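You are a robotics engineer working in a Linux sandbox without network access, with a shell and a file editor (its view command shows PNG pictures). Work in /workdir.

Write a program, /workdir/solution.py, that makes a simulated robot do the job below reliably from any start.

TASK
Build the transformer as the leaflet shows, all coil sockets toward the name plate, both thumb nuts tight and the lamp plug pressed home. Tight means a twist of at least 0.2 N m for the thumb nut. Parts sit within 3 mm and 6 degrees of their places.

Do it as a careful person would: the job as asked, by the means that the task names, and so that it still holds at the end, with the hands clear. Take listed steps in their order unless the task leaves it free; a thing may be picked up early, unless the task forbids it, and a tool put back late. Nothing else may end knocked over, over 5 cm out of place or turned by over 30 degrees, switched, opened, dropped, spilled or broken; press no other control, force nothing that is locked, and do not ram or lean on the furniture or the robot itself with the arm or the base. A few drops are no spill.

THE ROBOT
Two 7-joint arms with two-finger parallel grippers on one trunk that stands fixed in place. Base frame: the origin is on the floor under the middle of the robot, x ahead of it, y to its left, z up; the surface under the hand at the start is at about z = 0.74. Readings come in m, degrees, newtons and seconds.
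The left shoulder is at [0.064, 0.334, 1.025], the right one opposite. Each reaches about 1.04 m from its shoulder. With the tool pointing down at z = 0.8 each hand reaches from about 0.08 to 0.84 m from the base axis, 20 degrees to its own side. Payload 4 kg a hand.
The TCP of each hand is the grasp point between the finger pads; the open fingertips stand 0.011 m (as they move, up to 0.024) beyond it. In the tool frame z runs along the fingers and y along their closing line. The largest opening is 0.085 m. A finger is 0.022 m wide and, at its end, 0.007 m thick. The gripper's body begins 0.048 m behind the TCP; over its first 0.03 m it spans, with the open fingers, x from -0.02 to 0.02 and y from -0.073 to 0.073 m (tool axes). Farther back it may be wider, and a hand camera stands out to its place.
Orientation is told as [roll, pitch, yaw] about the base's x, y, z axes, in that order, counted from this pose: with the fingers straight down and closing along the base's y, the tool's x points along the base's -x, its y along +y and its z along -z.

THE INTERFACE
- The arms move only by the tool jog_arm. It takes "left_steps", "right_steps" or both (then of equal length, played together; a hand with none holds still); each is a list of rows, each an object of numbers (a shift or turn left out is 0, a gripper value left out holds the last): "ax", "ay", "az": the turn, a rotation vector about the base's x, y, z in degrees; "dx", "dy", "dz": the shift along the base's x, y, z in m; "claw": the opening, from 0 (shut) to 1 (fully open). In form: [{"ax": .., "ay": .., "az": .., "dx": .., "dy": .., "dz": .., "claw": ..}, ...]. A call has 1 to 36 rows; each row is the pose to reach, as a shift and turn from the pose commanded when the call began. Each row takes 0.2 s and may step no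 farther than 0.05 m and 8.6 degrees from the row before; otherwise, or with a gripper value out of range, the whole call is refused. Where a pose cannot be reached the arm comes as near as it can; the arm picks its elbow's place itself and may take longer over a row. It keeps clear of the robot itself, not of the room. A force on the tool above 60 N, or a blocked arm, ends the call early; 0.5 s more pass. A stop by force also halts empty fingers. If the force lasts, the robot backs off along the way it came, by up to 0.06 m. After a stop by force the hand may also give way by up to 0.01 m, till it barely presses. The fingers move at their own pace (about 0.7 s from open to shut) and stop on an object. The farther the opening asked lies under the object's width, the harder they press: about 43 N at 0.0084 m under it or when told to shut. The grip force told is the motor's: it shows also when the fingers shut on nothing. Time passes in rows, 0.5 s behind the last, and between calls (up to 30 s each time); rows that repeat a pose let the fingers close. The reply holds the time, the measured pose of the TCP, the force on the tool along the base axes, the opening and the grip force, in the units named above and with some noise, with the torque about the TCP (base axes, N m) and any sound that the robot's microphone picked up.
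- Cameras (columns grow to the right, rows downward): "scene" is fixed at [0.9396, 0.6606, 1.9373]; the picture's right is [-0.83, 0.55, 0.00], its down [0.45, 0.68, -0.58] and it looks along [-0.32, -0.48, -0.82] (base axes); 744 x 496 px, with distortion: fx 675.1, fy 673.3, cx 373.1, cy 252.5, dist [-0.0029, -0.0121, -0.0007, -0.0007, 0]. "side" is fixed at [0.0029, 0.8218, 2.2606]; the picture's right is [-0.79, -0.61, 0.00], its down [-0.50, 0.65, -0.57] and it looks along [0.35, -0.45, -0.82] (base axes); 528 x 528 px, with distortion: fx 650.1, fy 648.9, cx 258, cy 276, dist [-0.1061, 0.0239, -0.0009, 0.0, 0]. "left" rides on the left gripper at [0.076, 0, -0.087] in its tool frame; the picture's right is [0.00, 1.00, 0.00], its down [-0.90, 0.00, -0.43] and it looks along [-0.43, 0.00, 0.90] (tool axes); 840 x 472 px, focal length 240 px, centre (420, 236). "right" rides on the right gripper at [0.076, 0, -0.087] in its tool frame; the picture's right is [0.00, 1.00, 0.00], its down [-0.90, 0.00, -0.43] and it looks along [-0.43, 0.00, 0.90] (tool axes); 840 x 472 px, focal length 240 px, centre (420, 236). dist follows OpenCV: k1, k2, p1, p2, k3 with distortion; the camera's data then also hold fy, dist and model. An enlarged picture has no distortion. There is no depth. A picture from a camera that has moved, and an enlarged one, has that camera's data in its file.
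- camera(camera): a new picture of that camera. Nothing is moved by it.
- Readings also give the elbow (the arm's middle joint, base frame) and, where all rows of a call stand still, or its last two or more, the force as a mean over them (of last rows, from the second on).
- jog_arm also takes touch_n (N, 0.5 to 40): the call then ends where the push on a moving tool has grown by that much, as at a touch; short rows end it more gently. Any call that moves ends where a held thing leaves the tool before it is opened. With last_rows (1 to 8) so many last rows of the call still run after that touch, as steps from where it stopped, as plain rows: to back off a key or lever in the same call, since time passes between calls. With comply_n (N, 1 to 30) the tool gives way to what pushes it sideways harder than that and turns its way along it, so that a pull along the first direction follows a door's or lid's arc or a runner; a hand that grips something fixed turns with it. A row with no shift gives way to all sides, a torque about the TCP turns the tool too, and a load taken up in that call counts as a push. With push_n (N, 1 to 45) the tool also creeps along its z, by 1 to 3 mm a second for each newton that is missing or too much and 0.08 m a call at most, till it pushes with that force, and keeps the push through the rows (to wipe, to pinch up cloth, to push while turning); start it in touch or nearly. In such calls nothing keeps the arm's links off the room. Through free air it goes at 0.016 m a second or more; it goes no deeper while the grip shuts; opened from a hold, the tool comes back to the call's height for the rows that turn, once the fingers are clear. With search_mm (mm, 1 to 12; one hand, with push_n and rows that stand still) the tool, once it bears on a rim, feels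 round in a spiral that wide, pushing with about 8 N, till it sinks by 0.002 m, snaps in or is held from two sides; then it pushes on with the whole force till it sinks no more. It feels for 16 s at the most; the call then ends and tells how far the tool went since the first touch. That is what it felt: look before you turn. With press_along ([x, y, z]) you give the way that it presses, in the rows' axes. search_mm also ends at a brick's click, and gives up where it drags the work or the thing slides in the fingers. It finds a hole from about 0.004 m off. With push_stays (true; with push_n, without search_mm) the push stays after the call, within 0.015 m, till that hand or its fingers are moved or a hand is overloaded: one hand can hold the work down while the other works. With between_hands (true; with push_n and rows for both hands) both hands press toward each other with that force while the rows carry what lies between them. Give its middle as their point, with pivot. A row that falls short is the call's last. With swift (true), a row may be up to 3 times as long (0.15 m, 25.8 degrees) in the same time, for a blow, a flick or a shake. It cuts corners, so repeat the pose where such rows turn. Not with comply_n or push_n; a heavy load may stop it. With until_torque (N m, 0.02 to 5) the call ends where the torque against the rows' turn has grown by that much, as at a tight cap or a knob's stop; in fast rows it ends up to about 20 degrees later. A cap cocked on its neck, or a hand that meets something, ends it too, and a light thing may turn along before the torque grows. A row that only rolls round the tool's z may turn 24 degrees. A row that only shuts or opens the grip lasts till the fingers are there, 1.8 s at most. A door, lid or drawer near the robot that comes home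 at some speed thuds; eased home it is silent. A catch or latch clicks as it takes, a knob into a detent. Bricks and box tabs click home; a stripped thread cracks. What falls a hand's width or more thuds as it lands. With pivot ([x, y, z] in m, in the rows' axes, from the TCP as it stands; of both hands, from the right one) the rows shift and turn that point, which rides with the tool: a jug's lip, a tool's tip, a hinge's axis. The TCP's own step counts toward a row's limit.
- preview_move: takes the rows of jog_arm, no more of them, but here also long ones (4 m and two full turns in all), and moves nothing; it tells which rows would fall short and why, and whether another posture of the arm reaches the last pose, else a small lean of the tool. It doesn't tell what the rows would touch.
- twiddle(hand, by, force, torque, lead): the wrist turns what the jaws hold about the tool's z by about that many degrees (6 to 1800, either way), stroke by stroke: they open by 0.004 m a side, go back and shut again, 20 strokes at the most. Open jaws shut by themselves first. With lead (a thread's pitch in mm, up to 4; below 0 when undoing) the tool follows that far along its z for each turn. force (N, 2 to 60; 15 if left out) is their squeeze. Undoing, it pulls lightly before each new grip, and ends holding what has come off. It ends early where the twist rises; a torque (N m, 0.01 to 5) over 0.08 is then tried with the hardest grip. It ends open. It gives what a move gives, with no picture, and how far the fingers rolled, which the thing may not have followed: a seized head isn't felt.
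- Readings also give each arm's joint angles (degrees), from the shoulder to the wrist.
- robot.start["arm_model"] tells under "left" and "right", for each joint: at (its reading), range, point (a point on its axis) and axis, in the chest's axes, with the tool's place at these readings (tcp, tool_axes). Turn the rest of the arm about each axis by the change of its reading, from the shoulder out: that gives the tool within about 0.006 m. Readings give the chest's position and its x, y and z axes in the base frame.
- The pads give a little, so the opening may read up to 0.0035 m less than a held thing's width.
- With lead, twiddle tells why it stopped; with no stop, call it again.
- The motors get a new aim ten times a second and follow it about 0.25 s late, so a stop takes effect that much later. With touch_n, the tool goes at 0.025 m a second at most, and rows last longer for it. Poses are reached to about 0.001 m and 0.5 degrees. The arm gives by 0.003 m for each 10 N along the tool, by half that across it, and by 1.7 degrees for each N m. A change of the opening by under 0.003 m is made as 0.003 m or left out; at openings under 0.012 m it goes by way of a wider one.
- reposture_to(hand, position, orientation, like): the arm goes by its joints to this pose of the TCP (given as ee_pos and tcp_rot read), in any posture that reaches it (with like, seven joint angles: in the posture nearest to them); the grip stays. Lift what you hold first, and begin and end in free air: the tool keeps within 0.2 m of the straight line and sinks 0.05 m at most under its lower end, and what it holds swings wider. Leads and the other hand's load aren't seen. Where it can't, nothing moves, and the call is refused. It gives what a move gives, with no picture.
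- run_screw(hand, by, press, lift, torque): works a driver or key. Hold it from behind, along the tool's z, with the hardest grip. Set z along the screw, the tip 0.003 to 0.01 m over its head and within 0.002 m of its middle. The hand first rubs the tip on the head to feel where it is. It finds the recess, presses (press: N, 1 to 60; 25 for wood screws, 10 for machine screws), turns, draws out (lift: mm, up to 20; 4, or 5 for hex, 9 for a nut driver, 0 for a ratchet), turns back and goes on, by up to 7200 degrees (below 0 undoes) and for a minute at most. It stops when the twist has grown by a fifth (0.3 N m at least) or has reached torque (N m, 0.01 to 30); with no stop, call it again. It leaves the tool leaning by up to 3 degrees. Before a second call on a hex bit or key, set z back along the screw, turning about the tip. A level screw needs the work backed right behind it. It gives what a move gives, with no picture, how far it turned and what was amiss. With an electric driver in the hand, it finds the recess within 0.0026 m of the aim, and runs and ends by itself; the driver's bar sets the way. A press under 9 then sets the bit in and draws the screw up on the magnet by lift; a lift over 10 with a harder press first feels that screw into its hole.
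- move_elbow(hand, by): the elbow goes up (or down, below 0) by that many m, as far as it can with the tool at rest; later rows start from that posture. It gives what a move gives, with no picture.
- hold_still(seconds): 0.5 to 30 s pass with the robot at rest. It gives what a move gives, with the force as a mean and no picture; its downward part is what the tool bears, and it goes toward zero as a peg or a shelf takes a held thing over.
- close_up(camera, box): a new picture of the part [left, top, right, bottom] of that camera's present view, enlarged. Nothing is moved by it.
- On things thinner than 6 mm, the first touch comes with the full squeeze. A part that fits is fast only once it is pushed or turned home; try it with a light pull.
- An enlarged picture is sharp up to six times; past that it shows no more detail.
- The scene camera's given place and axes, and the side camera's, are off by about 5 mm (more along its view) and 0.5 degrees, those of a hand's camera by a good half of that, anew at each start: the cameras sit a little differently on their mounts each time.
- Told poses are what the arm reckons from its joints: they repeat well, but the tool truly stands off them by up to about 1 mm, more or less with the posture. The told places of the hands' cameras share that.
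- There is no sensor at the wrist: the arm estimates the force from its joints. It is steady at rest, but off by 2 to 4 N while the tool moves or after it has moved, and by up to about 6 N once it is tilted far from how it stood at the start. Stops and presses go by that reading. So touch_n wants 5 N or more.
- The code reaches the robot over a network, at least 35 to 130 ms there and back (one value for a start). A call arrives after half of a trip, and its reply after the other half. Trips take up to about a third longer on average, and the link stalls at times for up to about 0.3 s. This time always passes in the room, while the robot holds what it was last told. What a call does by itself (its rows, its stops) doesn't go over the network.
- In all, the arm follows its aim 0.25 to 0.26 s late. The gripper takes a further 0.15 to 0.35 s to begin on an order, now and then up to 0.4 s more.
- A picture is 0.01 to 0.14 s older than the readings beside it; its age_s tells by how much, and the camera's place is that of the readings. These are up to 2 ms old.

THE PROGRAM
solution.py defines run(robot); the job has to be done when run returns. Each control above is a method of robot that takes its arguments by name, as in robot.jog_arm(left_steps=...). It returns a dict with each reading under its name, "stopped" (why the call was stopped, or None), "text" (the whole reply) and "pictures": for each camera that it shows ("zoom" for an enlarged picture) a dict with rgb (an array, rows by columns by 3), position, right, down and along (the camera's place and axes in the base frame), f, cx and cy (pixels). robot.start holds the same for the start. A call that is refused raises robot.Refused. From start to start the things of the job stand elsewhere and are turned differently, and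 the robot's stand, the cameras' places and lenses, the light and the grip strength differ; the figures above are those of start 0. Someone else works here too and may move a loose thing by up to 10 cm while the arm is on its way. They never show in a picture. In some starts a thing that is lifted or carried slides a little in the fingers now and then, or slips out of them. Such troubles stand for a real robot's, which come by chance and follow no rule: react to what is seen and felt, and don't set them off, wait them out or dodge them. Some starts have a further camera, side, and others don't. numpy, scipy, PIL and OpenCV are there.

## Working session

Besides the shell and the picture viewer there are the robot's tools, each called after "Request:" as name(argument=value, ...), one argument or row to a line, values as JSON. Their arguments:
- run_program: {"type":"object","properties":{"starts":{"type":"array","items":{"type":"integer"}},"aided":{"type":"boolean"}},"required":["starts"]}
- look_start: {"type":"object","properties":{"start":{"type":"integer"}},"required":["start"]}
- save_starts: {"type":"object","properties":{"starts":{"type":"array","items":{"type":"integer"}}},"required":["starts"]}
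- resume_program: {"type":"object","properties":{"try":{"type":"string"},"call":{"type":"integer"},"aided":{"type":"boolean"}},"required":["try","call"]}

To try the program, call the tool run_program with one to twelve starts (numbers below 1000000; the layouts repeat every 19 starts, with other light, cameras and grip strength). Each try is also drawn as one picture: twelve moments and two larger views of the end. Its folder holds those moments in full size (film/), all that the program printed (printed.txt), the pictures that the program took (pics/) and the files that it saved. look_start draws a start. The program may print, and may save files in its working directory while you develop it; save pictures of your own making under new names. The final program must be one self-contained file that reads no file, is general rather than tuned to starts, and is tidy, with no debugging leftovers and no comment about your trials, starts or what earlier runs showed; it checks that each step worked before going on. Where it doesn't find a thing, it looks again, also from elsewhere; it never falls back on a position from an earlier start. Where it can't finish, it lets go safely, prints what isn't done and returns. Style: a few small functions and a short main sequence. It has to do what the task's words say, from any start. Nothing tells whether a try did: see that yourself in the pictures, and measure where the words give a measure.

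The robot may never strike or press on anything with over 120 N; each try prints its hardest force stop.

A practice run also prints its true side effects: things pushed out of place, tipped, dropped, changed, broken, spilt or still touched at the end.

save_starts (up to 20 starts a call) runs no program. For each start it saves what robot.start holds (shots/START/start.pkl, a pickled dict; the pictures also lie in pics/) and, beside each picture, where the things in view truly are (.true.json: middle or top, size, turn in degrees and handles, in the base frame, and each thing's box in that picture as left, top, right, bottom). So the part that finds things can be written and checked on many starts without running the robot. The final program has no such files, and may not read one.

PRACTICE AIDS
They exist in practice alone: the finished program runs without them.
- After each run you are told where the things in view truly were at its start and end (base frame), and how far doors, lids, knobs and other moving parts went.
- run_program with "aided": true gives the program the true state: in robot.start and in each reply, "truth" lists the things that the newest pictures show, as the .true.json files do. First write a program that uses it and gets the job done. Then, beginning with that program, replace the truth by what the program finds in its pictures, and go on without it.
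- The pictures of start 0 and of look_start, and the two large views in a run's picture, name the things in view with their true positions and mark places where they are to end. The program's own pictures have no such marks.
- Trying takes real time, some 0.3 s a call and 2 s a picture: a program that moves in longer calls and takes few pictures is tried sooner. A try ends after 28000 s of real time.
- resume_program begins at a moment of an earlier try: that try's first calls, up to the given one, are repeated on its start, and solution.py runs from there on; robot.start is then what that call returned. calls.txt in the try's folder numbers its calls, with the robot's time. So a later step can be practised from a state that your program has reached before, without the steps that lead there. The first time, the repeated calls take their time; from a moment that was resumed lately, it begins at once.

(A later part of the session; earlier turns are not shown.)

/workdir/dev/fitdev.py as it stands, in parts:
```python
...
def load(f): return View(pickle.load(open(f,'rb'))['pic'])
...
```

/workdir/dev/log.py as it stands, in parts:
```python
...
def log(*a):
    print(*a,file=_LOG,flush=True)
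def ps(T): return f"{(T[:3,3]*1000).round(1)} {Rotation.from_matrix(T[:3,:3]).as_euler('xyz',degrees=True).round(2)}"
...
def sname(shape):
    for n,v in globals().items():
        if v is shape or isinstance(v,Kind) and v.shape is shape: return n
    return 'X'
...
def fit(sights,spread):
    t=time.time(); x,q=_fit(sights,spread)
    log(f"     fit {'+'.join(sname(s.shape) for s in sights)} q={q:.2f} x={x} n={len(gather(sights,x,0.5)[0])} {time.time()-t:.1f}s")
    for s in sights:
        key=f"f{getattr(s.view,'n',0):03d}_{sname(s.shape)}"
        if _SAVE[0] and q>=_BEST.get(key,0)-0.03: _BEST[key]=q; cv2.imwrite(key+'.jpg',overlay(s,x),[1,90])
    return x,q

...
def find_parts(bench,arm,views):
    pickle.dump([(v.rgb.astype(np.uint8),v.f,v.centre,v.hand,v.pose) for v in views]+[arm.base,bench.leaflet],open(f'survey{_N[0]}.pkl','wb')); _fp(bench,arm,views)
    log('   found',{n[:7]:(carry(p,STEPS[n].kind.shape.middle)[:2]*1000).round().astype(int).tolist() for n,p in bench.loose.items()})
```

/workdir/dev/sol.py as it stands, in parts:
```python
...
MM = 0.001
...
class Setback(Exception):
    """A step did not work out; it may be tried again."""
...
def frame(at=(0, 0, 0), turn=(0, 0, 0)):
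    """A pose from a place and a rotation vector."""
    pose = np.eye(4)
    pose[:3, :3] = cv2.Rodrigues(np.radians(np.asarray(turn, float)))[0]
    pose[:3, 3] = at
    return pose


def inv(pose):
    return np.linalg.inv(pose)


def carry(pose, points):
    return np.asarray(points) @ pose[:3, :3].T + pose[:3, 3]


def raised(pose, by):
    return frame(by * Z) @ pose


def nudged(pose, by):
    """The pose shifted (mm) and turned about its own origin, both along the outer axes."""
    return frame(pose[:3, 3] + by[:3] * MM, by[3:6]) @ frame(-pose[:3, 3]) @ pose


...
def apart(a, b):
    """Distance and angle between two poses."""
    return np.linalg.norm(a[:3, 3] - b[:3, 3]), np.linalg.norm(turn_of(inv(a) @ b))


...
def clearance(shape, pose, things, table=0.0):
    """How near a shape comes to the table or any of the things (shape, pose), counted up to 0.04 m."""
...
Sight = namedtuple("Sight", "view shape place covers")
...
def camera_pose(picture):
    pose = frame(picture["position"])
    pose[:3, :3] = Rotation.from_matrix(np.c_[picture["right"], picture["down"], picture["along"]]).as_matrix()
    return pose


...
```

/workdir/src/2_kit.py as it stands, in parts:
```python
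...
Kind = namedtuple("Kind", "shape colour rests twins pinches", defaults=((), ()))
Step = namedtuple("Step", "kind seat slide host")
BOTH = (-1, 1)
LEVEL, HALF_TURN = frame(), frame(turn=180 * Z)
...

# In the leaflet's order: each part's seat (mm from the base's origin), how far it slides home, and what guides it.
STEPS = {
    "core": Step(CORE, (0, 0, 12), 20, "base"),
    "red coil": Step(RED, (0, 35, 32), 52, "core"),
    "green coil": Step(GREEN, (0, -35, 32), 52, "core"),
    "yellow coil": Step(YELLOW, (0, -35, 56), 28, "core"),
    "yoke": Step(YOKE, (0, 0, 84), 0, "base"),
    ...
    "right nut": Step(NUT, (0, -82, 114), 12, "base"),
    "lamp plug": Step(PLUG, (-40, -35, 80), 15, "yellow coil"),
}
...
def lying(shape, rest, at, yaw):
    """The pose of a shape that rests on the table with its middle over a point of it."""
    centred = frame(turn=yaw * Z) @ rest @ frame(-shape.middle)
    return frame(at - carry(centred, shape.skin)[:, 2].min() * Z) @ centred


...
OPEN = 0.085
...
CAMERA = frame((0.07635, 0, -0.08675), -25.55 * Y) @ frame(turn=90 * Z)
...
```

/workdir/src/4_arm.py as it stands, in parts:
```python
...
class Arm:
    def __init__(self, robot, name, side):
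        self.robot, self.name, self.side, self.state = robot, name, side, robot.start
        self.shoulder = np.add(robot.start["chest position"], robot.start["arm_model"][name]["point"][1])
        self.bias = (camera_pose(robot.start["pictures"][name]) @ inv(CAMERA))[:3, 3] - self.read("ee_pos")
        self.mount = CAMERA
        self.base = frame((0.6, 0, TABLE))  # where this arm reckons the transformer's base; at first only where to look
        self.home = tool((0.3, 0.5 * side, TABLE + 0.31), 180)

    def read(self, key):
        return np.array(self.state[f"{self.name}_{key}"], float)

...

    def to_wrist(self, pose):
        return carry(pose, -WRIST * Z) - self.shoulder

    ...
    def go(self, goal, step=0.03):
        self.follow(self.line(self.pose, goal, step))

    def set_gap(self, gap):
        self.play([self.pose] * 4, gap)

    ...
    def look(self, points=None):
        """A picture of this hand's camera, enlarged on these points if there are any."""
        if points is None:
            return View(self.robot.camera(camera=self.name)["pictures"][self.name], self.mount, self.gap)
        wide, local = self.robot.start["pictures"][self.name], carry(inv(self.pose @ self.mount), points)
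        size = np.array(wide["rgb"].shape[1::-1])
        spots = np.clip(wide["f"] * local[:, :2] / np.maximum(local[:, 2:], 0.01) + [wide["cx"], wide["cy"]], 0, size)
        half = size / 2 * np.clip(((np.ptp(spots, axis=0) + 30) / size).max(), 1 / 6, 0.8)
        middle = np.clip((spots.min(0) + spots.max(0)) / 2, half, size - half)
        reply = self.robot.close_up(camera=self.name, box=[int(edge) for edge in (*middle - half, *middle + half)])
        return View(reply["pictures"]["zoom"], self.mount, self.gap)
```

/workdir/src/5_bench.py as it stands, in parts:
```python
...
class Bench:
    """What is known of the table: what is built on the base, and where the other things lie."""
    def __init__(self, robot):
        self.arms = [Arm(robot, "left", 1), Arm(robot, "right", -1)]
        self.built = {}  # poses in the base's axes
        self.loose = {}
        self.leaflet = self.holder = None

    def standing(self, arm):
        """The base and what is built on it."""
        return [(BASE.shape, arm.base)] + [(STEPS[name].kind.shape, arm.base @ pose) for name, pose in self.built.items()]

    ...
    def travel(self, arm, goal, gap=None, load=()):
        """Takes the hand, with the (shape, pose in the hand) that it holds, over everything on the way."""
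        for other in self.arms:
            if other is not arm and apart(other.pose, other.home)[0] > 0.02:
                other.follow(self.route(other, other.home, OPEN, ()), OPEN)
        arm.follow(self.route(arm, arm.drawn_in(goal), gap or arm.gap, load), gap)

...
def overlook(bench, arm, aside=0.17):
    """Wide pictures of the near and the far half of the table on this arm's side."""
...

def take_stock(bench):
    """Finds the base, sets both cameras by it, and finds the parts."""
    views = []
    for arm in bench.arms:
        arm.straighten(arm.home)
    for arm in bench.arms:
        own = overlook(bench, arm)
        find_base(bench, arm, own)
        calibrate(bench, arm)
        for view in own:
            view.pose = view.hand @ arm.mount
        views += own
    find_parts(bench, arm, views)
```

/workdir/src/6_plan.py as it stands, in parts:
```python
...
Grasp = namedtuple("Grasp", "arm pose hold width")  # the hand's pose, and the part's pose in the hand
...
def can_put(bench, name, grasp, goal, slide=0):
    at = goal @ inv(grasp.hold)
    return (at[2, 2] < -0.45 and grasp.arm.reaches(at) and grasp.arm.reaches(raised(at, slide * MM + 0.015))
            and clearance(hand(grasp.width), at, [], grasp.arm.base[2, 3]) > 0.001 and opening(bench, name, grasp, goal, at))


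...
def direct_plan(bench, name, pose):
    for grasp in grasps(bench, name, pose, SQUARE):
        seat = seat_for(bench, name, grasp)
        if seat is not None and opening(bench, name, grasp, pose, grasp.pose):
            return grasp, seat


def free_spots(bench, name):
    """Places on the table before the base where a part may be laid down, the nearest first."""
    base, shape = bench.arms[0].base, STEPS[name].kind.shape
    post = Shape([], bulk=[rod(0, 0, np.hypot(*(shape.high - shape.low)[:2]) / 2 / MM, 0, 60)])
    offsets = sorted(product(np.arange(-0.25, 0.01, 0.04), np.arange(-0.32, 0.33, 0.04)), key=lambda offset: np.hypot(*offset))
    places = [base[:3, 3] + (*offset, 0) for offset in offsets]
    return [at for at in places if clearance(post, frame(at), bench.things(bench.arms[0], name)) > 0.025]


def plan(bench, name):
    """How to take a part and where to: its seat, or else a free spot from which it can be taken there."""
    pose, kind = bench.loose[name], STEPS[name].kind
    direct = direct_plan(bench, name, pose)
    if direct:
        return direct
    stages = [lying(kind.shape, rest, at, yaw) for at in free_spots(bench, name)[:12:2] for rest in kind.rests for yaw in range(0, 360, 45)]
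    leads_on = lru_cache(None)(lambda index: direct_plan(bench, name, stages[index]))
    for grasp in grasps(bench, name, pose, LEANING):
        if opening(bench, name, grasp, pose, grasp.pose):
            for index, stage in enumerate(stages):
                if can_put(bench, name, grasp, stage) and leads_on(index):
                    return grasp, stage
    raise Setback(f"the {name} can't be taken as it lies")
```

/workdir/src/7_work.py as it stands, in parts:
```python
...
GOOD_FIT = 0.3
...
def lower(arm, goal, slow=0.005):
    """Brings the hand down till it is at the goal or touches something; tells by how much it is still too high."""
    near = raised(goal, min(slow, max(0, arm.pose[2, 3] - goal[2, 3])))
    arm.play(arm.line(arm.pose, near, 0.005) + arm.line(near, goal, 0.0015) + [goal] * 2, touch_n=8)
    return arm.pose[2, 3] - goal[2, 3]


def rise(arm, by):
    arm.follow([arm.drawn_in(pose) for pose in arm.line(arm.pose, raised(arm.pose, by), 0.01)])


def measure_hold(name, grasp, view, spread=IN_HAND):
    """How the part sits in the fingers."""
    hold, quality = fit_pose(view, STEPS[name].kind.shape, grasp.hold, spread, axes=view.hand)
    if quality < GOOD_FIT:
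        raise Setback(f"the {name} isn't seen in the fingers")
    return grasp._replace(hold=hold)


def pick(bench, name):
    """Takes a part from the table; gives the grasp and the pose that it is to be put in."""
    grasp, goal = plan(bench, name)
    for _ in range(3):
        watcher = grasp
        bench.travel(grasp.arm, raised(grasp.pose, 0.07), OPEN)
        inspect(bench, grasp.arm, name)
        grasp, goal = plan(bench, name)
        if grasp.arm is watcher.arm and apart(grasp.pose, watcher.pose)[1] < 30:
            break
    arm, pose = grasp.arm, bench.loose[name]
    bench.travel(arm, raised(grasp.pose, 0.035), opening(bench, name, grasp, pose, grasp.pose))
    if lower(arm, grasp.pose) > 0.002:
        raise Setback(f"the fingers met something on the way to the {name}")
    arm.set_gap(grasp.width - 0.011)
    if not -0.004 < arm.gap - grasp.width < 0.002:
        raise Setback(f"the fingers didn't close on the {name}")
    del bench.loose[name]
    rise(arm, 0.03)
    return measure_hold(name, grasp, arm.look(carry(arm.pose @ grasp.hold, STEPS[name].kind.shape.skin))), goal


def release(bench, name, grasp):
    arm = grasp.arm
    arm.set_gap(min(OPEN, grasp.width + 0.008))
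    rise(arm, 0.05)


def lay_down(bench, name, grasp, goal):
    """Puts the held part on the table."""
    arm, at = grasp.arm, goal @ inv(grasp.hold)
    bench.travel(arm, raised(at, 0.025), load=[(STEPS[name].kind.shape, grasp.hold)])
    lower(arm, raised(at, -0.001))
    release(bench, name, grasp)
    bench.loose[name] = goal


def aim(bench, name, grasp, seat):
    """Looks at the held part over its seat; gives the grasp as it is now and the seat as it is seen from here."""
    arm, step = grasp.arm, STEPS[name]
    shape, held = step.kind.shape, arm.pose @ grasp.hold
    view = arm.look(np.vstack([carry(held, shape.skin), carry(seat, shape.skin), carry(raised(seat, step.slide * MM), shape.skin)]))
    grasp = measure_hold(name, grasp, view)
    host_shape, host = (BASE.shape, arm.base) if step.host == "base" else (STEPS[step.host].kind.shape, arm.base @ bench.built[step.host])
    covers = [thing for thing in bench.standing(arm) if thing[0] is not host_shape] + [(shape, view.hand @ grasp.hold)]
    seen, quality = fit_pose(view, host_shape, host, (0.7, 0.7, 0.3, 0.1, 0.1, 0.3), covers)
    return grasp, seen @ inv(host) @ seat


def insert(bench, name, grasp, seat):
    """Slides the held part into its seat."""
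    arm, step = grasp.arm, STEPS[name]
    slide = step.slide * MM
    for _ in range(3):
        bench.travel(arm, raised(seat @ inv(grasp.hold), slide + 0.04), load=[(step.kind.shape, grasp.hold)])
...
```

View /tmp/m.png

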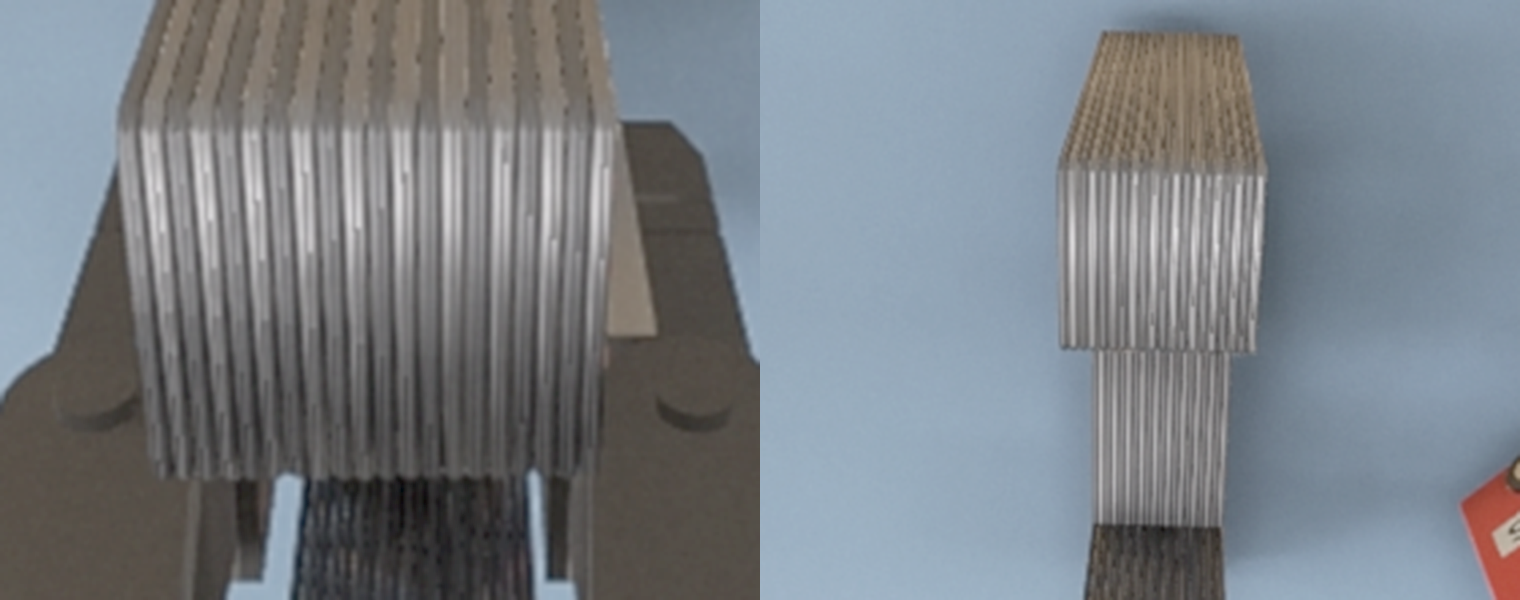

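```bash
cd /workdir && python3 - <<'E'
s=open('src/2_kit.py').read()
s=s.replace('Step = namedtuple("Step", "kind seat slide host")','Step = namedtuple("Step", "kind seat slide")')
s=s.replace(', "base"),','),').replace(', "core"),','),').replace(', "yellow coil"),','),')
s=s.replace("(mm from the base's origin), how far it slides home, and what guides it.","(mm from the base's origin) and how far it slides home.")
open('src/2_kit.py','w').write(s)

s=open('src/4_arm.py').read()
s=s.replace("""        self.bias = (camera_pose(robot.start["pictures"][name]) @ inv(CAMERA))""","""        self.wide = robot.start["pictures"][name]
        self.bias = (camera_pose(self.wide) @ inv(CAMERA))""")
s=s.replace("""wide, local = self.robot.start["pictures"][self.name], carry""","""wide, local = self.wide, carry""")
s=s.replace("""    def to_wrist(self""","""    def grips(self, width):
        return self.read("finger_force") > 8 and -0.004 < self.gap - width < 0.002

    def to_wrist(self""")
open('src/4_arm.py','w').write(s)

s=open('src/5_bench.py').read()
s=s.replace("        self.leaflet = self.holder = None\n","        self.leaflet = self.holder = None\n        self.held = None  # the name and the grasp of the part in a hand\n")
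s=s.replace('''def take_stock(bench):''','''def look_again(bench, aside):
    arms = sorted(bench.arms, key=lambda arm: -apart(arm.pose, arm.home)[0])
    find_parts(bench, arms[0], [view for arm in arms for view in overlook(bench, arm, aside)])


def base_as_seen(bench, arm, view, covers):
    """The base's pose by this picture of it and of what is built on it."""
    things = bench.standing(arm)

    def sight(shape, pose):
        others = [view.fingers, *covers] + [thing for thing in things if thing[0] is not shape]
        return Sight(view, shape, lambda x: nudged(arm.base, x) @ inv(arm.base) @ pose, others)

    return nudged(arm.base, fit([sight(*thing) for thing in things], (0.6, 0.6, 0.4, 0.08, 0.08, 0.15))[0])


def take_stock(bench):''')
open('src/5_bench.py','w').write(s)

s=open('src/7_work.py').read()
a=s.index('    arm.set_gap(grasp.width - 0.011)'); 
s=s[:a]+'''    arm.set_gap(grasp.width - 0.011)
    if not arm.grips(grasp.width):
        raise Setback(f"the fingers didn't close on the {name}")
    grasp = measure_hold(name, grasp, arm.look(carry(pose, STEPS[name].kind.shape.skin)))
    bench.held = name, grasp
    del bench.loose[name]
    rise(arm, 0.025)
    return grasp, goal


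def release(bench, arm):
    arm.set_gap(min(OPEN, arm.gap + 0.009))
    bench.held = None
    rise(arm, 0.05)


def lay_down(bench, name, grasp, goal):
    """Puts the held part on the table."""
    arm, at = grasp.arm, goal @ inv(grasp.hold)
    bench.travel(arm, raised(at, 0.025), load=[(STEPS[name].kind.shape, grasp.hold)])
    lower(arm, raised(at, -0.001))
    release(bench, arm)
    bench.loose[name] = goal


def aim(bench, name, grasp, seat):
    """Looks at the held part over its seat; gives the grasp as it is now and the seat as it is seen from here."""
    arm, shape = grasp.arm, STEPS[name].kind.shape
    view = arm.look(np.vstack([carry(arm.pose @ grasp.hold, shape.skin), carry(seat, shape.middle + 0.05 * np.r_[np.eye(3), -np.eye(3)])]))
    grasp = measure_hold(name, grasp, view)
    bench.held = name, grasp
    return grasp, base_as_seen(bench, arm, view, [(shape, view.hand @ grasp.hold)]) @ inv(arm.base) @ seat


def hover(bench, name, grasp, seat):
    """Brings the held part just over the way into its seat; gives the hand's pose with the part home."""
    arm, step = grasp.arm, STEPS[name]
    bench.travel(arm, raised(seat @ inv(grasp.hold), step.slide * MM + 0.03), load=[(step.kind.shape, grasp.hold)])
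    grasp, seen = aim(bench, name, grasp, seat)
    at = seen @ inv(grasp.hold)
    arm.go(raised(at, step.slide * MM + 0.006), 0.008)
    return at


def insert(bench, name, grasp, seat):
    """Slides the held part into its seat."""
    arm, slide = grasp.arm, STEPS[name].slide * MM
    for _ in range(3):
        at = hover(bench, name, bench.held[1], seat)
        if lower(arm, raised(at, max(slide - 0.005, 0)), 0.01) < 0.002 and lower(arm, raised(at, -0.001)) < 0.0025:
            return release(bench, arm)
        rise(arm, at[2, 3] + slide + 0.02 - arm.pose[2, 3])
    raise Setback(f"the {name} doesn't go into its place")


def confirm(bench, arm, name, seat):
    """Makes sure by eye that a part is in its seat."""
    shape = STEPS[name].kind.shape
    arm.set_gap(OPEN)
    view = arm.look(carry(seat, np.vstack([shape.skin, shape.middle + 0.05 * np.r_[np.eye(3), -np.eye(3)]])))
    pose, quality = fit_pose(view, shape, seat, (1, 1, 1, 0.5, 0.5, 2), bench.standing(arm))
    off = inv(seat) @ arm.base @ inv(base_as_seen(bench, arm, view, [(shape, pose)])) @ pose
    distance, angle = apart(LEVEL, off)
    if quality < GOOD_FIT or distance > 0.0025 or angle > 5:
        raise Setback(f"the {name} isn't seen in its place")
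    bench.built[name] = inv(arm.base) @ seat @ off


def build_in(bench, name):
    while name not in bench.built:
        if name not in bench.loose:
            raise Setback(f"the {name} isn't seen")
        grasp, goal = pick(bench, name)
        if goal[2, 3] < grasp.arm.base[2, 3] + 0.011:
            lay_down(bench, name, grasp, goal)
        else:
            insert(bench, name, grasp, goal)
            confirm(bench, grasp.arm, name, goal)


def free_hands(bench):
    """Lays down what a hand still holds, and takes the hand up from where it is."""
    if bench.held and bench.held[1].arm.grips(bench.held[1].width):
        name, grasp = bench.held
        lay_down(bench, name, grasp, next(stage for stage in stages(bench, name) if can_put(bench, name, grasp, stage)))
    for arm in bench.arms:
        if apart(arm.pose, arm.home)[0] > 0.02:
            release(bench, arm)


def persist(bench, name):
    """Builds a part in; after a setback it frees the hands, looks the table over and begins anew."""
    for aside in (0.17, 0.06, 0.28) * 2:
        try:
            return build_in(bench, name)
        except Setback as setback:
            print(f"{name}: {setback}")
            free_hands(bench)
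            look_again(bench, aside)
    build_in(bench, name)
'''
open('src/7_work.py','w').write(s)

s=open('src/6_plan.py').read()
s=s.replace('''def free_spots(bench, name):
    """Places on the table before the base where a part may be laid down, the nearest first."""
    base, shape = bench.arms[0].base, STEPS[name].kind.shape
''','''def stages(bench, name):
    """Poses on free spots before the base in which a part may be laid down, the nearest first."""
    base, kind = bench.arms[0].base, STEPS[name].kind
    shape = kind.shape
''')
s=s.replace('''    return [at for at in places if clearance(post, frame(at), bench.things(bench.arms[0], name)) > 0.025]
''','''    places = [at for at in places if clearance(post, frame(at), bench.things(bench.arms[0], name)) > 0.025]
    return [lying(shape, rest, at, yaw) for rest in kind.rests for at in places[:12:2] for yaw in range(0, 360, 45)]
''')
s=s.replace('''    pose, kind = bench.loose[name], STEPS[name].kind
    direct''','''    pose = bench.loose[name]
    direct''')
s=s.replace('''    stages = [lying(kind.shape, rest, at, yaw) for at in free_spots(bench, name)[:12:2] for rest in kind.rests for yaw in range(0, 360, 45)]
    leads_on = lru_cache(None)(lambda index: direct_plan(bench, name, stages[index]))''','''    spots = stages(bench, name)
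    leads_on = lru_cache(None)(lambda index: direct_plan(bench, name, spots[index]))''').replace("enumerate(stages)","enumerate(spots)")
open('src/6_plan.py','w').write(s)

s=open('dev/log.py').read()
s+='''
def print(*a,file=None,flush=False,_p=print):
    if file is None: _p('>>',*a,file=_LOG,flush=True)
    _p(*a,file=file,flush=flush)
_REC=[]
_fit_pose=fit_pose
def fit_pose(view,shape,pose,spread,covers=(),axes=LEVEL):
    r=_fit_pose(view,shape,pose,spread,covers,axes)
    _REC.append(dict(n=view.n,f=view.f,centre=view.centre,hand=view.hand,pose=view.pose,gap=view.gap,shape=sname(shape),guess=pose,spread=spread,covers=[(sname(s),p) for s,p in covers],axes=axes,result=r))
    pickle.dump(_REC,open('fits.pkl','wb')); return r
_look2=Arm.look
def look(self,points=None):
    v=_look2(self,points); v.gap=self.gap; cv2.imwrite(f'v{v.n:03d}.png',v.rgb[:,:,::-1].astype(np.uint8),[16,1]); return v
Arm.look=look
def checkpoint(b):
    d=dict(arms=[{k:v for k,v in vars(a).items() if k!='robot'} for a in b.arms],bench={k:v for k,v in vars(b).items() if k not in('arms','held')},n=_N[0],
           held=b.held and (b.held[0],b.arms.index(b.held[1].arm),tuple(b.held[1][1:])))
    pickle.dump(d,open(f'ck{_N[0]}.pkl','wb')); log('checkpoint',_N[0])
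def restore(robot,path):
    d=pickle.load(open(path,'rb')); b=Bench.__new__(Bench); vars(b).update(d['bench']); b.arms=[]; _N[0]=d['n']
    for v in d['arms']:
        a=Arm.__new__(Arm); vars(a).update(v); a.robot=robot; b.arms.append(a)
    b.held=d['held'] and (d['held'][0],Grasp(b.arms[d['held'][1]],*d['held'][2]))
    return b
'''
open('dev/log.py','w').write(s)
E
cat > dev/t_six.py <<'E'
def run(robot):
    b=Bench(robot); take_stock(b)
    for n in list(STEPS)[:6]:
        log('==',n); checkpoint(b); persist(b,n); log('built',n,ps(b.built[n]))
    checkpoint(b)
E
dev/build.sh log t_six
```

```text
(no output)
```

Request:
run_program(
  starts=[0],
)

```text
start 0: the program ran to its end; ended at 480 s after 219 calls; force stops 0; side effects: none; picture: runs/012_start0/film.png
truly, at the start (base frame, m): horseshoe core middle [0.739, 0.243, 0.776], turned -174.0 degrees; red coil middle [0.715, 0.154, 0.764], turned 140.0 degrees; green coil middle [0.755, 0.05, 0.752], turned 74.0 degrees; yellow coil middle [0.597, -0.187, 0.752], turned 168.0 degrees; iron yoke middle [0.522, 0.334, 0.75], turned 81.0 degrees; clamp bar middle [0.448, 0.048, 0.745], turned -152.0 degrees; thumb nut middle [0.613, 0.269, 0.747], turned -151.0 degrees; thumb nut middle [0.608, -0.269, 0.747], turned 101.0 degrees; lamp plug middle [0.437, -0.134, 0.749], turned -129.0 degrees; blue resistor middle [0.537, 0.607, 0.765], turned -90.0 degrees; white link plug middle [0.599, 0.607, 0.765], turned -90.0 degrees
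truly, at the end (base frame, m): horseshoe core middle [0.635, -0.01, 0.788], turned 90.0 degrees; red coil middle [0.632, 0.025, 0.796], turned -90.0 degrees; green coil middle [0.632, -0.045, 0.784], turned -90.0 degrees; yellow coil middle [0.621, -0.045, 0.808], turned -90.0 degrees; iron yoke middle [0.635, -0.01, 0.834], turned -90.0 degrees; clamp bar middle [0.635, -0.009, 0.849], turned -90.0 degrees; thumb nut middle [0.613, 0.269, 0.747], turned -151.0 degrees; thumb nut middle [0.608, -0.269, 0.747], turned 101.0 degrees; lamp plug middle [0.437, -0.134, 0.749], turned -129.0 degrees; transformer leaflet middle [0.948, -0.063, 0.873], turned -88.0 degrees; lamp holder middle [0.69, -0.29, 0.75], turned -90.0 degrees
core: the core doesn't go into its place
core: the core doesn't go into its place
```

```bash
cd /workdir; sed -n '/== red/,$p' runs/012_start0/log.txt | grep -v -E '^  #.* (jog_[0-9]+  ->|look)|checkpoint' | cut -c1-190; grep stopped runs/012_start0/log.txt | cut -c1-250
```

```text
== red coil
   plan red coil at [714.2 152.2 738.5] [   0.     0.  -127.5]: left w55 [716.3 155.  774.7] [ -0.   -0.  142.5] -> [630.   24.6 806.7] [ -0.22   0.05 -90.21] 0.1s
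     fit RED q=0.81 x=[-3.47 -0.8  -0.43 -0.03  0.   -2.5 ] n=368 0.1s
     fit RED q=0.74 x=[-8.47 -1.2  -0.39  0.   -0.07 -2.39] n=316 0.1s
     fit RED q=0.63 x=[-3.43 -0.73 -0.39 -0.04 -0.08 -2.37] n=369 0.1s
     fit RED q=0.55 x=[-8.4  -1.26 -0.37 -0.03 -0.09 -2.36] n=290 0.1s
   plan red coil at [710.6 151.5 738.1] [   0.01   -0.02 -130.  ]: left w55 [712.8 154.2 774.2] [  0.  -0. 140.] -> [630.   24.6 806.7] [ -0.24   0.04 -90.21] 0.0s
  #132 t297.0 l jog_13 {'touch_n': 8} -> [713.1 154.5 773.8] [  0.3  -0.1 139.9] F[0.1 0.6 0.6] M[-0.07  0.03  0.08] g73.2/0.1
     fit RED q=0.80 x=[-0.29  0.14 -0.78  0.31 -0.34 -0.07] n=314 0.1s
     fit RED q=0.79 x=[ 0.07 -0.06  3.64 -0.42 -0.19 -0.13] n=327 0.1s
     fit BASE+CORE q=0.43 x=[ 0.18  0.03  0.25  0.04  0.02 -0.05] n=587 0.2s
  #140 t312.5 l jog_10 {'touch_n': 8} -> [630.5  24.7 857.1] [ -0.4   0.5 -90.3] F[-0.9  0.4 -2.1] M[-0.05 -0.12  0.01] g54.8/43.1
  #141 t316.1 l jog_15 {'touch_n': 8} -> [630.6  24.4 809.6] [ -0.3   0.7 -90.6] F[-2.   1.7 -0.2] M[-0.33 -0.2   0.01] g54.8/43.1
     fit RED q=0.84 x=[ 0.94 -0.27 -0.22 -0.13 -0.32 -0.31] n=322 0.1s
     fit BASE+CORE q=0.50 x=[ 0.19  0.22  0.3  -0.02  0.04  0.06] n=642 0.2s
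built red coil [ 0.9 34.4 31.5] [-0.12 -0.36 -0.37]
== green coil
   plan green coil at [757.4  47.6 738.5] [  0.   0. -15.]: left w48 [755.1  48.3 763.8] [  0.  10. 165.] -> [504.3 -10.4 763.8] [  0.  10. 180.] 0.3s
     fit GREEN q=0.68 x=[-0.64  0.67 -0.06  0.01  0.01 -1.31] n=304 0.1s
     fit GREEN q=0.46 x=[ 1.7  -3.55 -0.21  0.01  0.02 -1.31] n=332 0.1s
     fit GREEN q=0.75 x=[-0.73  0.72 -0.16  0.03  0.08 -1.3 ] n=258 0.1s
     fit GREEN q=0.44 x=[ 3.68  3.06  0.03 -0.    0.02 -1.27] n=332 0.1s
   plan green coil at [749.9  50.3 738.4] [ -0.01  -0.08 163.7 ]: right w55 [752.1  45.3 762.7] [   0.    20.  -106.3] -> [631.8 -41.2 795.7] [ 0.09 20.   89.92] 0.0s
     fit GREEN q=0.84 x=[1.27 0.09 0.83 0.03 0.01 0.03] n=329 0.1s
     fit GREEN q=0.52 x=[-3.16 -2.29  0.1  -0.01  0.01  0.14] n=258 0.1s
     fit GREEN q=0.72 x=[ 1.3   0.08  0.83  0.05 -0.01  0.09] n=329 0.1s
     fit GREEN q=0.69 x=[-3.14 -2.28  0.24  0.03  0.    0.08] n=300 0.1s
   plan green coil at [751.2  50.4 739.2] [ -0.04  -0.1  163.73]: right w55 [753.4  45.4 762.7] [   0.     20.   -106.27] -> [631.8 -41.2 794.9] [ 0.1  19.97 89.92] 0.0s
  #154 t349.2 r jog_13 {'touch_n': 8} -> [753.3  45.  762.7] [   0.3   19.9 -106. ] F[ 1.3 -0.4 -3. ] M[0.09 0.03 0.09] g73.2/0.1
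     fit GREEN q=0.89 x=[ 0.57 -0.13  0.23  0.21 -0.29  0.28] n=293 0.1s
     fit GREEN q=0.83 x=[-0.13  0.05  0.14  0.09 -0.29 -0.03] n=302 0.1s
     fit BASE+CORE+RED q=0.50 x=[-0.13  0.52  0.27  0.16 -0.12  0.14] n=446 0.1s
  #162 t364.4 r jog_10 {'touch_n': 8} -> [631.6 -39.4 841.4] [ 0.2 20.2 90.2] F[ 1.1 -1.8 -2.9] M[ 0.13 -0.02 -0.06] g54.8/42.2
  #163 t368.0 r jog_15 {'touch_n': 8} -> [631.7 -40.3 795.5] [ 0.3 20.6 90.3] F[ 2.  -0.8  0.8] M[ 0.03  0.32 -0.17] g54.8/41.7
     fit GREEN q=0.77 x=[ 0.36 -0.35  0.41 -0.2  -0.25  0.03] n=290 0.1s
     fit BASE+CORE+RED q=0.49 x=[-0.31  0.22  0.39 -0.01 -0.01  0.03] n=691 0.2s
built green coil [  0.7 -35.6  32. ] [-0.2  -0.25 -0.  ]
== yellow coil
   plan yellow coil at [ 594.3 -204.1  738.5] [   0.    0. -105.]: right w76 [ 598.  -190.6  757. ] [ -0.   0. 165.] -> [621.3 -45.3 813.8] [  0.    -0.01 -90.11] 0.1s
     fit YELLOW q=0.85 x=[-1.05  3.8   1.06  0.03  0.04  3.52] n=415 0.1s
     fit YELLOW q=0.19 x=[-8.87  4.6   0.16 -0.01 -0.    3.23] n=343 0.1s
     fit YELLOW q=0.57 x=[-1.1   3.84  0.93  0.04  0.04  3.47] n=419 0.1s
     fit YELLOW q=0.34 x=[-10.91  -8.6    0.43  -0.01  -0.02   3.27] n=310 0.1s
   plan yellow coil at [ 594.1 -200.5  739.6] [  -0.04    0.02 -101.48]: right w76 [ 596.9 -186.8  758. ] [  0.     0.   168.52] -> [621.3 -45.3 813.8] [  0.02   0.03 -90.11] 0.0s
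  #171 t384.6 r jog_12 {'touch_n': 8} -> [ 596.7 -186.4  758.4] [  0.4   0.1 168.3] F[ 0.8 -0.6 -1.3] M[0.02 0.07 0.06] g85.2/0.1
     fit YELLOW q=0.89 x=[ 0.01  0.09  0.19  0.44 -0.25 -0.  ] n=366 0.1s
     fit YELLOW q=0.91 x=[ 0.08 -0.03  0.07  0.21 -0.13  0.07] n=366 0.1s
     fit BASE+CORE+RED+GREEN q=0.65 x=[-0.18  0.16  0.38 -0.22  0.02 -0.  ] n=542 0.1s
  #179 t399.2 r jog_10 {'touch_n': 8} -> [620.6 -45.2 837.4] [  0.6  -0.  -89.7] F[ 1.1 -2.1 -2.6] M[ 0.16  0.09 -0.24] g76.0/43.1
  #180 t401.7 r jog_10 {'touch_n': 8} -> [621.2 -45.3 814.7] [  0.8   0.3 -90.2] F[ 1.2 -0.8  1.8] M[-0.06  0.23 -0.06] g76.0/42.9
     fit YELLOW q=0.89 x=[ 0.13  0.54  0.57 -0.11 -0.15  0.02] n=402 0.1s
     fit BASE+CORE+RED+GREEN q=0.64 x=[-0.12  0.25  0.61 -0.29  0.06 -0.01] n=434 0.1s
built yellow coil [  0.2 -35.   55.8] [ 0.18 -0.21  0.03]
== yoke
   plan yoke at [521.3 334.4 738.5] [  0.    0.  172.5]: left w20 [521.3 334.4 766.9] [  0.   -0.  -97.5] -> [633.5 -10.5 850.9] [ 0.22 -0.05 89.79] 0.0s
     fit YOKE q=0.82 x=[-0.32 -1.03 -0.16 -0.05  0.02 -1.26] n=186 0.1s
     fit YOKE q=0.01 x=[-1.28  1.47  0.    0.    0.   -0.06] n=232 0.1s
     fit YOKE q=0.82 x=[-0.32 -1.03 -0.16 -0.05  0.02 -1.26] n=186 0.1s
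     fit YOKE q=0.01 x=[-1.28  1.47  0.    0.    0.   -0.06] n=232 0.1s
   plan yoke at [521.  333.4 738.4] [  0.05  -0.01 171.24]: left w20 [521.  333.4 766.7] [  0.    -0.   -98.76] -> [633.5 -10.4 850.9] [ 0.23 -0.01 89.79] 0.0s
  #190 t425.5 l jog_12 {'touch_n': 8} -> [521.1 333.4 767.3] [ -0.1   0.1 -98.8] F[-0.6  0.5 -0.7] M[-0.03 -0.09  0.03] g38.4/0.0
     fit YOKE q=0.71 x=[ 0.05 -0.01  0.52  0.05 -0.35 -0.19] n=186 0.1s
     fit YOKE q=0.67 x=[-0.04  0.03  0.19 -0.04 -0.23 -0.01] n=185 0.0s
     fit BASE+CORE+RED+GREEN+YELLOW q=0.59 x=[ 0.21  0.23 -0.07 -0.2   0.02 -0.05] n=467 0.2s
  #198 t441.9 l jog_8 {'touch_n': 8} -> [634.   -9.4 851.3] [ 0.2  0.6 89.2] F[-0.1  0.4 -0.3] M[-0.04  0.07  0.07] g19.9/43.2
  #199 t443.3 l jog_4 {'touch_n': 8} -> [633.8  -9.4 851.5] [ 0.4  0.8 89.7] F[-0.2  0.5  0.8] M[ 0.1   0.02 -0.03] g19.9/43.1
     fit YOKE q=0.86 x=[ 0.06 -0.14 -0.09  0.06  0.85 -0.03] n=186 0.0s
     fit BASE+CORE+RED+GREEN+YELLOW q=0.63 x=[ 0.22  0.62  0.16 -0.07 -0.02  0.02] n=585 0.2s
built yoke [-0.3 -0.8 83.7] [ 0.12  0.87 -0.05]
== clamp bar
   plan clamp bar at [447.7  49.5 738.5] [  0.   0. 120.]: left w22 [447.7  49.5 764.8] [ 0.  0. 30.] -> [633.6 -10.5 868.8] [ 0.22 -0.05 89.79] 0.0s
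     fit BAR q=0.91 x=[-1.2  -0.95  0.01  0.04 -0.06 -2.56] n=328 0.1s
     fit BAR q=0.01 x=[-0.41  1.69  0.    0.   -0.   -1.58] n=465 0.1s
     fit BAR q=0.91 x=[-1.2  -0.95  0.01  0.04 -0.06 -2.56] n=328 0.1s
     fit BAR q=0.01 x=[-0.42  1.69 -0.    0.    0.   -1.6 ] n=465 0.1s
   plan clamp bar at [446.5  48.6 738.6] [  0.07   0.   -62.56]: left w22 [446.5  48.6 764.8] [ 0.   -0.   27.44] -> [633.6 -10.5 868.8] [ 0.21  0.02 89.79] 0.0s
  #207 t459.6 l jog_12 {'touch_n': 8} -> [446.3  49.1 765.1] [ 0.2  0.2 27.6] F[ 1.4 -0.1  1.4] M[-0.07  0.33  0.07] g40.0/0.1
     fit BAR q=0.93 x=[ 0.41 -0.01  0.66  0.01 -0.52  0.07] n=250 0.1s
     fit BAR q=0.88 x=[ 0.1   0.    0.49  0.01  0.21 -0.02] n=252 0.1s
     fit BASE+CORE+RED+GREEN+YELLOW+YOKE q=0.48 x=[ 0.14  0.41  0.3  -0.19  0.23 -0.1 ] n=640 0.2s
  #214 t471.8 l jog_10 {'touch_n': 8} -> [634.2  -9.8 886.9] [ 0.3  0.7 90.1] F[-0.9 -0.9 -0.6] M[ 0.2  -0.04  0.04] g22.1/43.2
  #215 t474.1 l jog_9 {'touch_n': 8} -> [634.   -8.6 870. ] [ 0.3  0.5 89.6] F[ 0.2 -0.4  0.8] M[ 0.1   0.07 -0.04] g22.1/43.0
     fit BAR q=0.88 x=[ 0.54  1.1  -0.28  0.48  0.06 -0.21] n=310 0.1s
     fit BASE+CORE+RED+GREEN+YELLOW+YOKE q=0.55 x=[ 0.23  0.41  0.44 -0.18  0.03  0.06] n=928 0.2s
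built clamp bar [  0.2   0.4 103.3] [ 0.66  0.03 -0.27]
  #47 t108.8 l jog_9 {'touch_n': 8} -> [633.1 -10.2 805.1] [ 0.3  0.1 90. ] F[ 0.3  0.7 -5. ] M[ 0.18 -0.16  0.04] g19.9/41.8 stopped in row 3 (left hand): the force on the tool changed by as much as was asked; the commanded pose now lies on the row'
  #81 t186.7 l jog_9 {'touch_n': 8} -> [633.1 -10.  792.8] [ 0.6 -0.  90. ] F[ 2.   2.1 -6.6] M[ 0.08  0.07 -0.2 ] g19.9/42.8 stopped in row 3 (left hand): the force on the tool changed by as much as was asked; the commanded pose now lies on the row'
  #87 t196.1 l jog_9 {'touch_n': 8} -> [633.4 -10.2 799.5] [ 0.2 -0.1 89.9] F[-1.   0.9 -5.8] M[ 0.09 -0.1  -0.03] g19.9/42.7 stopped in row 3 (left hand): the force on the tool changed by as much as was asked; the commanded pose now lies on the row'
  #95 t213.1 l jog_11 {'touch_n': 8} -> [543.2 188.8 777.1] [-0.1  0.1 90.4] F[-0.9  0.  -4.6] M[ 0.03 -0.06 -0.07] g19.9/42.9 stopped in row 8 (left hand): the force on the tool changed by as much as was asked; the commanded pose now lies on the row
```

```bash
cd /workdir && wc -l src/*.py dev/*.py dev/*.sh
```

```text
   159 src/1_geometry.py
   109 src/2_kit.py
   231 src/3_vision.py
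   123 src/4_arm.py
   151 src/5_bench.py
    85 src/6_plan.py
   153 src/7_work.py
    93 dev/arm.py
    94 dev/arm_ns.py
    19 dev/chk.py
     9 dev/chk2.py
    34 dev/col.py
    13 dev/collect.py
    42 dev/fitbase.py
    21 dev/fitbase2.py
    33 dev/fitdev.py
    15 dev/fitpad.py
    41 dev/fitparts.py
   104 dev/geo.py
    47 dev/lib0.py
    74 dev/log.py
    13 dev/mont.py
    39 dev/pl.py
  1011 dev/sol.py
    35 dev/sv.py
     5 dev/t_six.py
     7 dev/t_stock.py
    15 dev/t_survey.py
     4 dev/topng.py
    45 dev/tri.py
     6 dev/truth.py
     4 dev/build.sh
  2834 total
```

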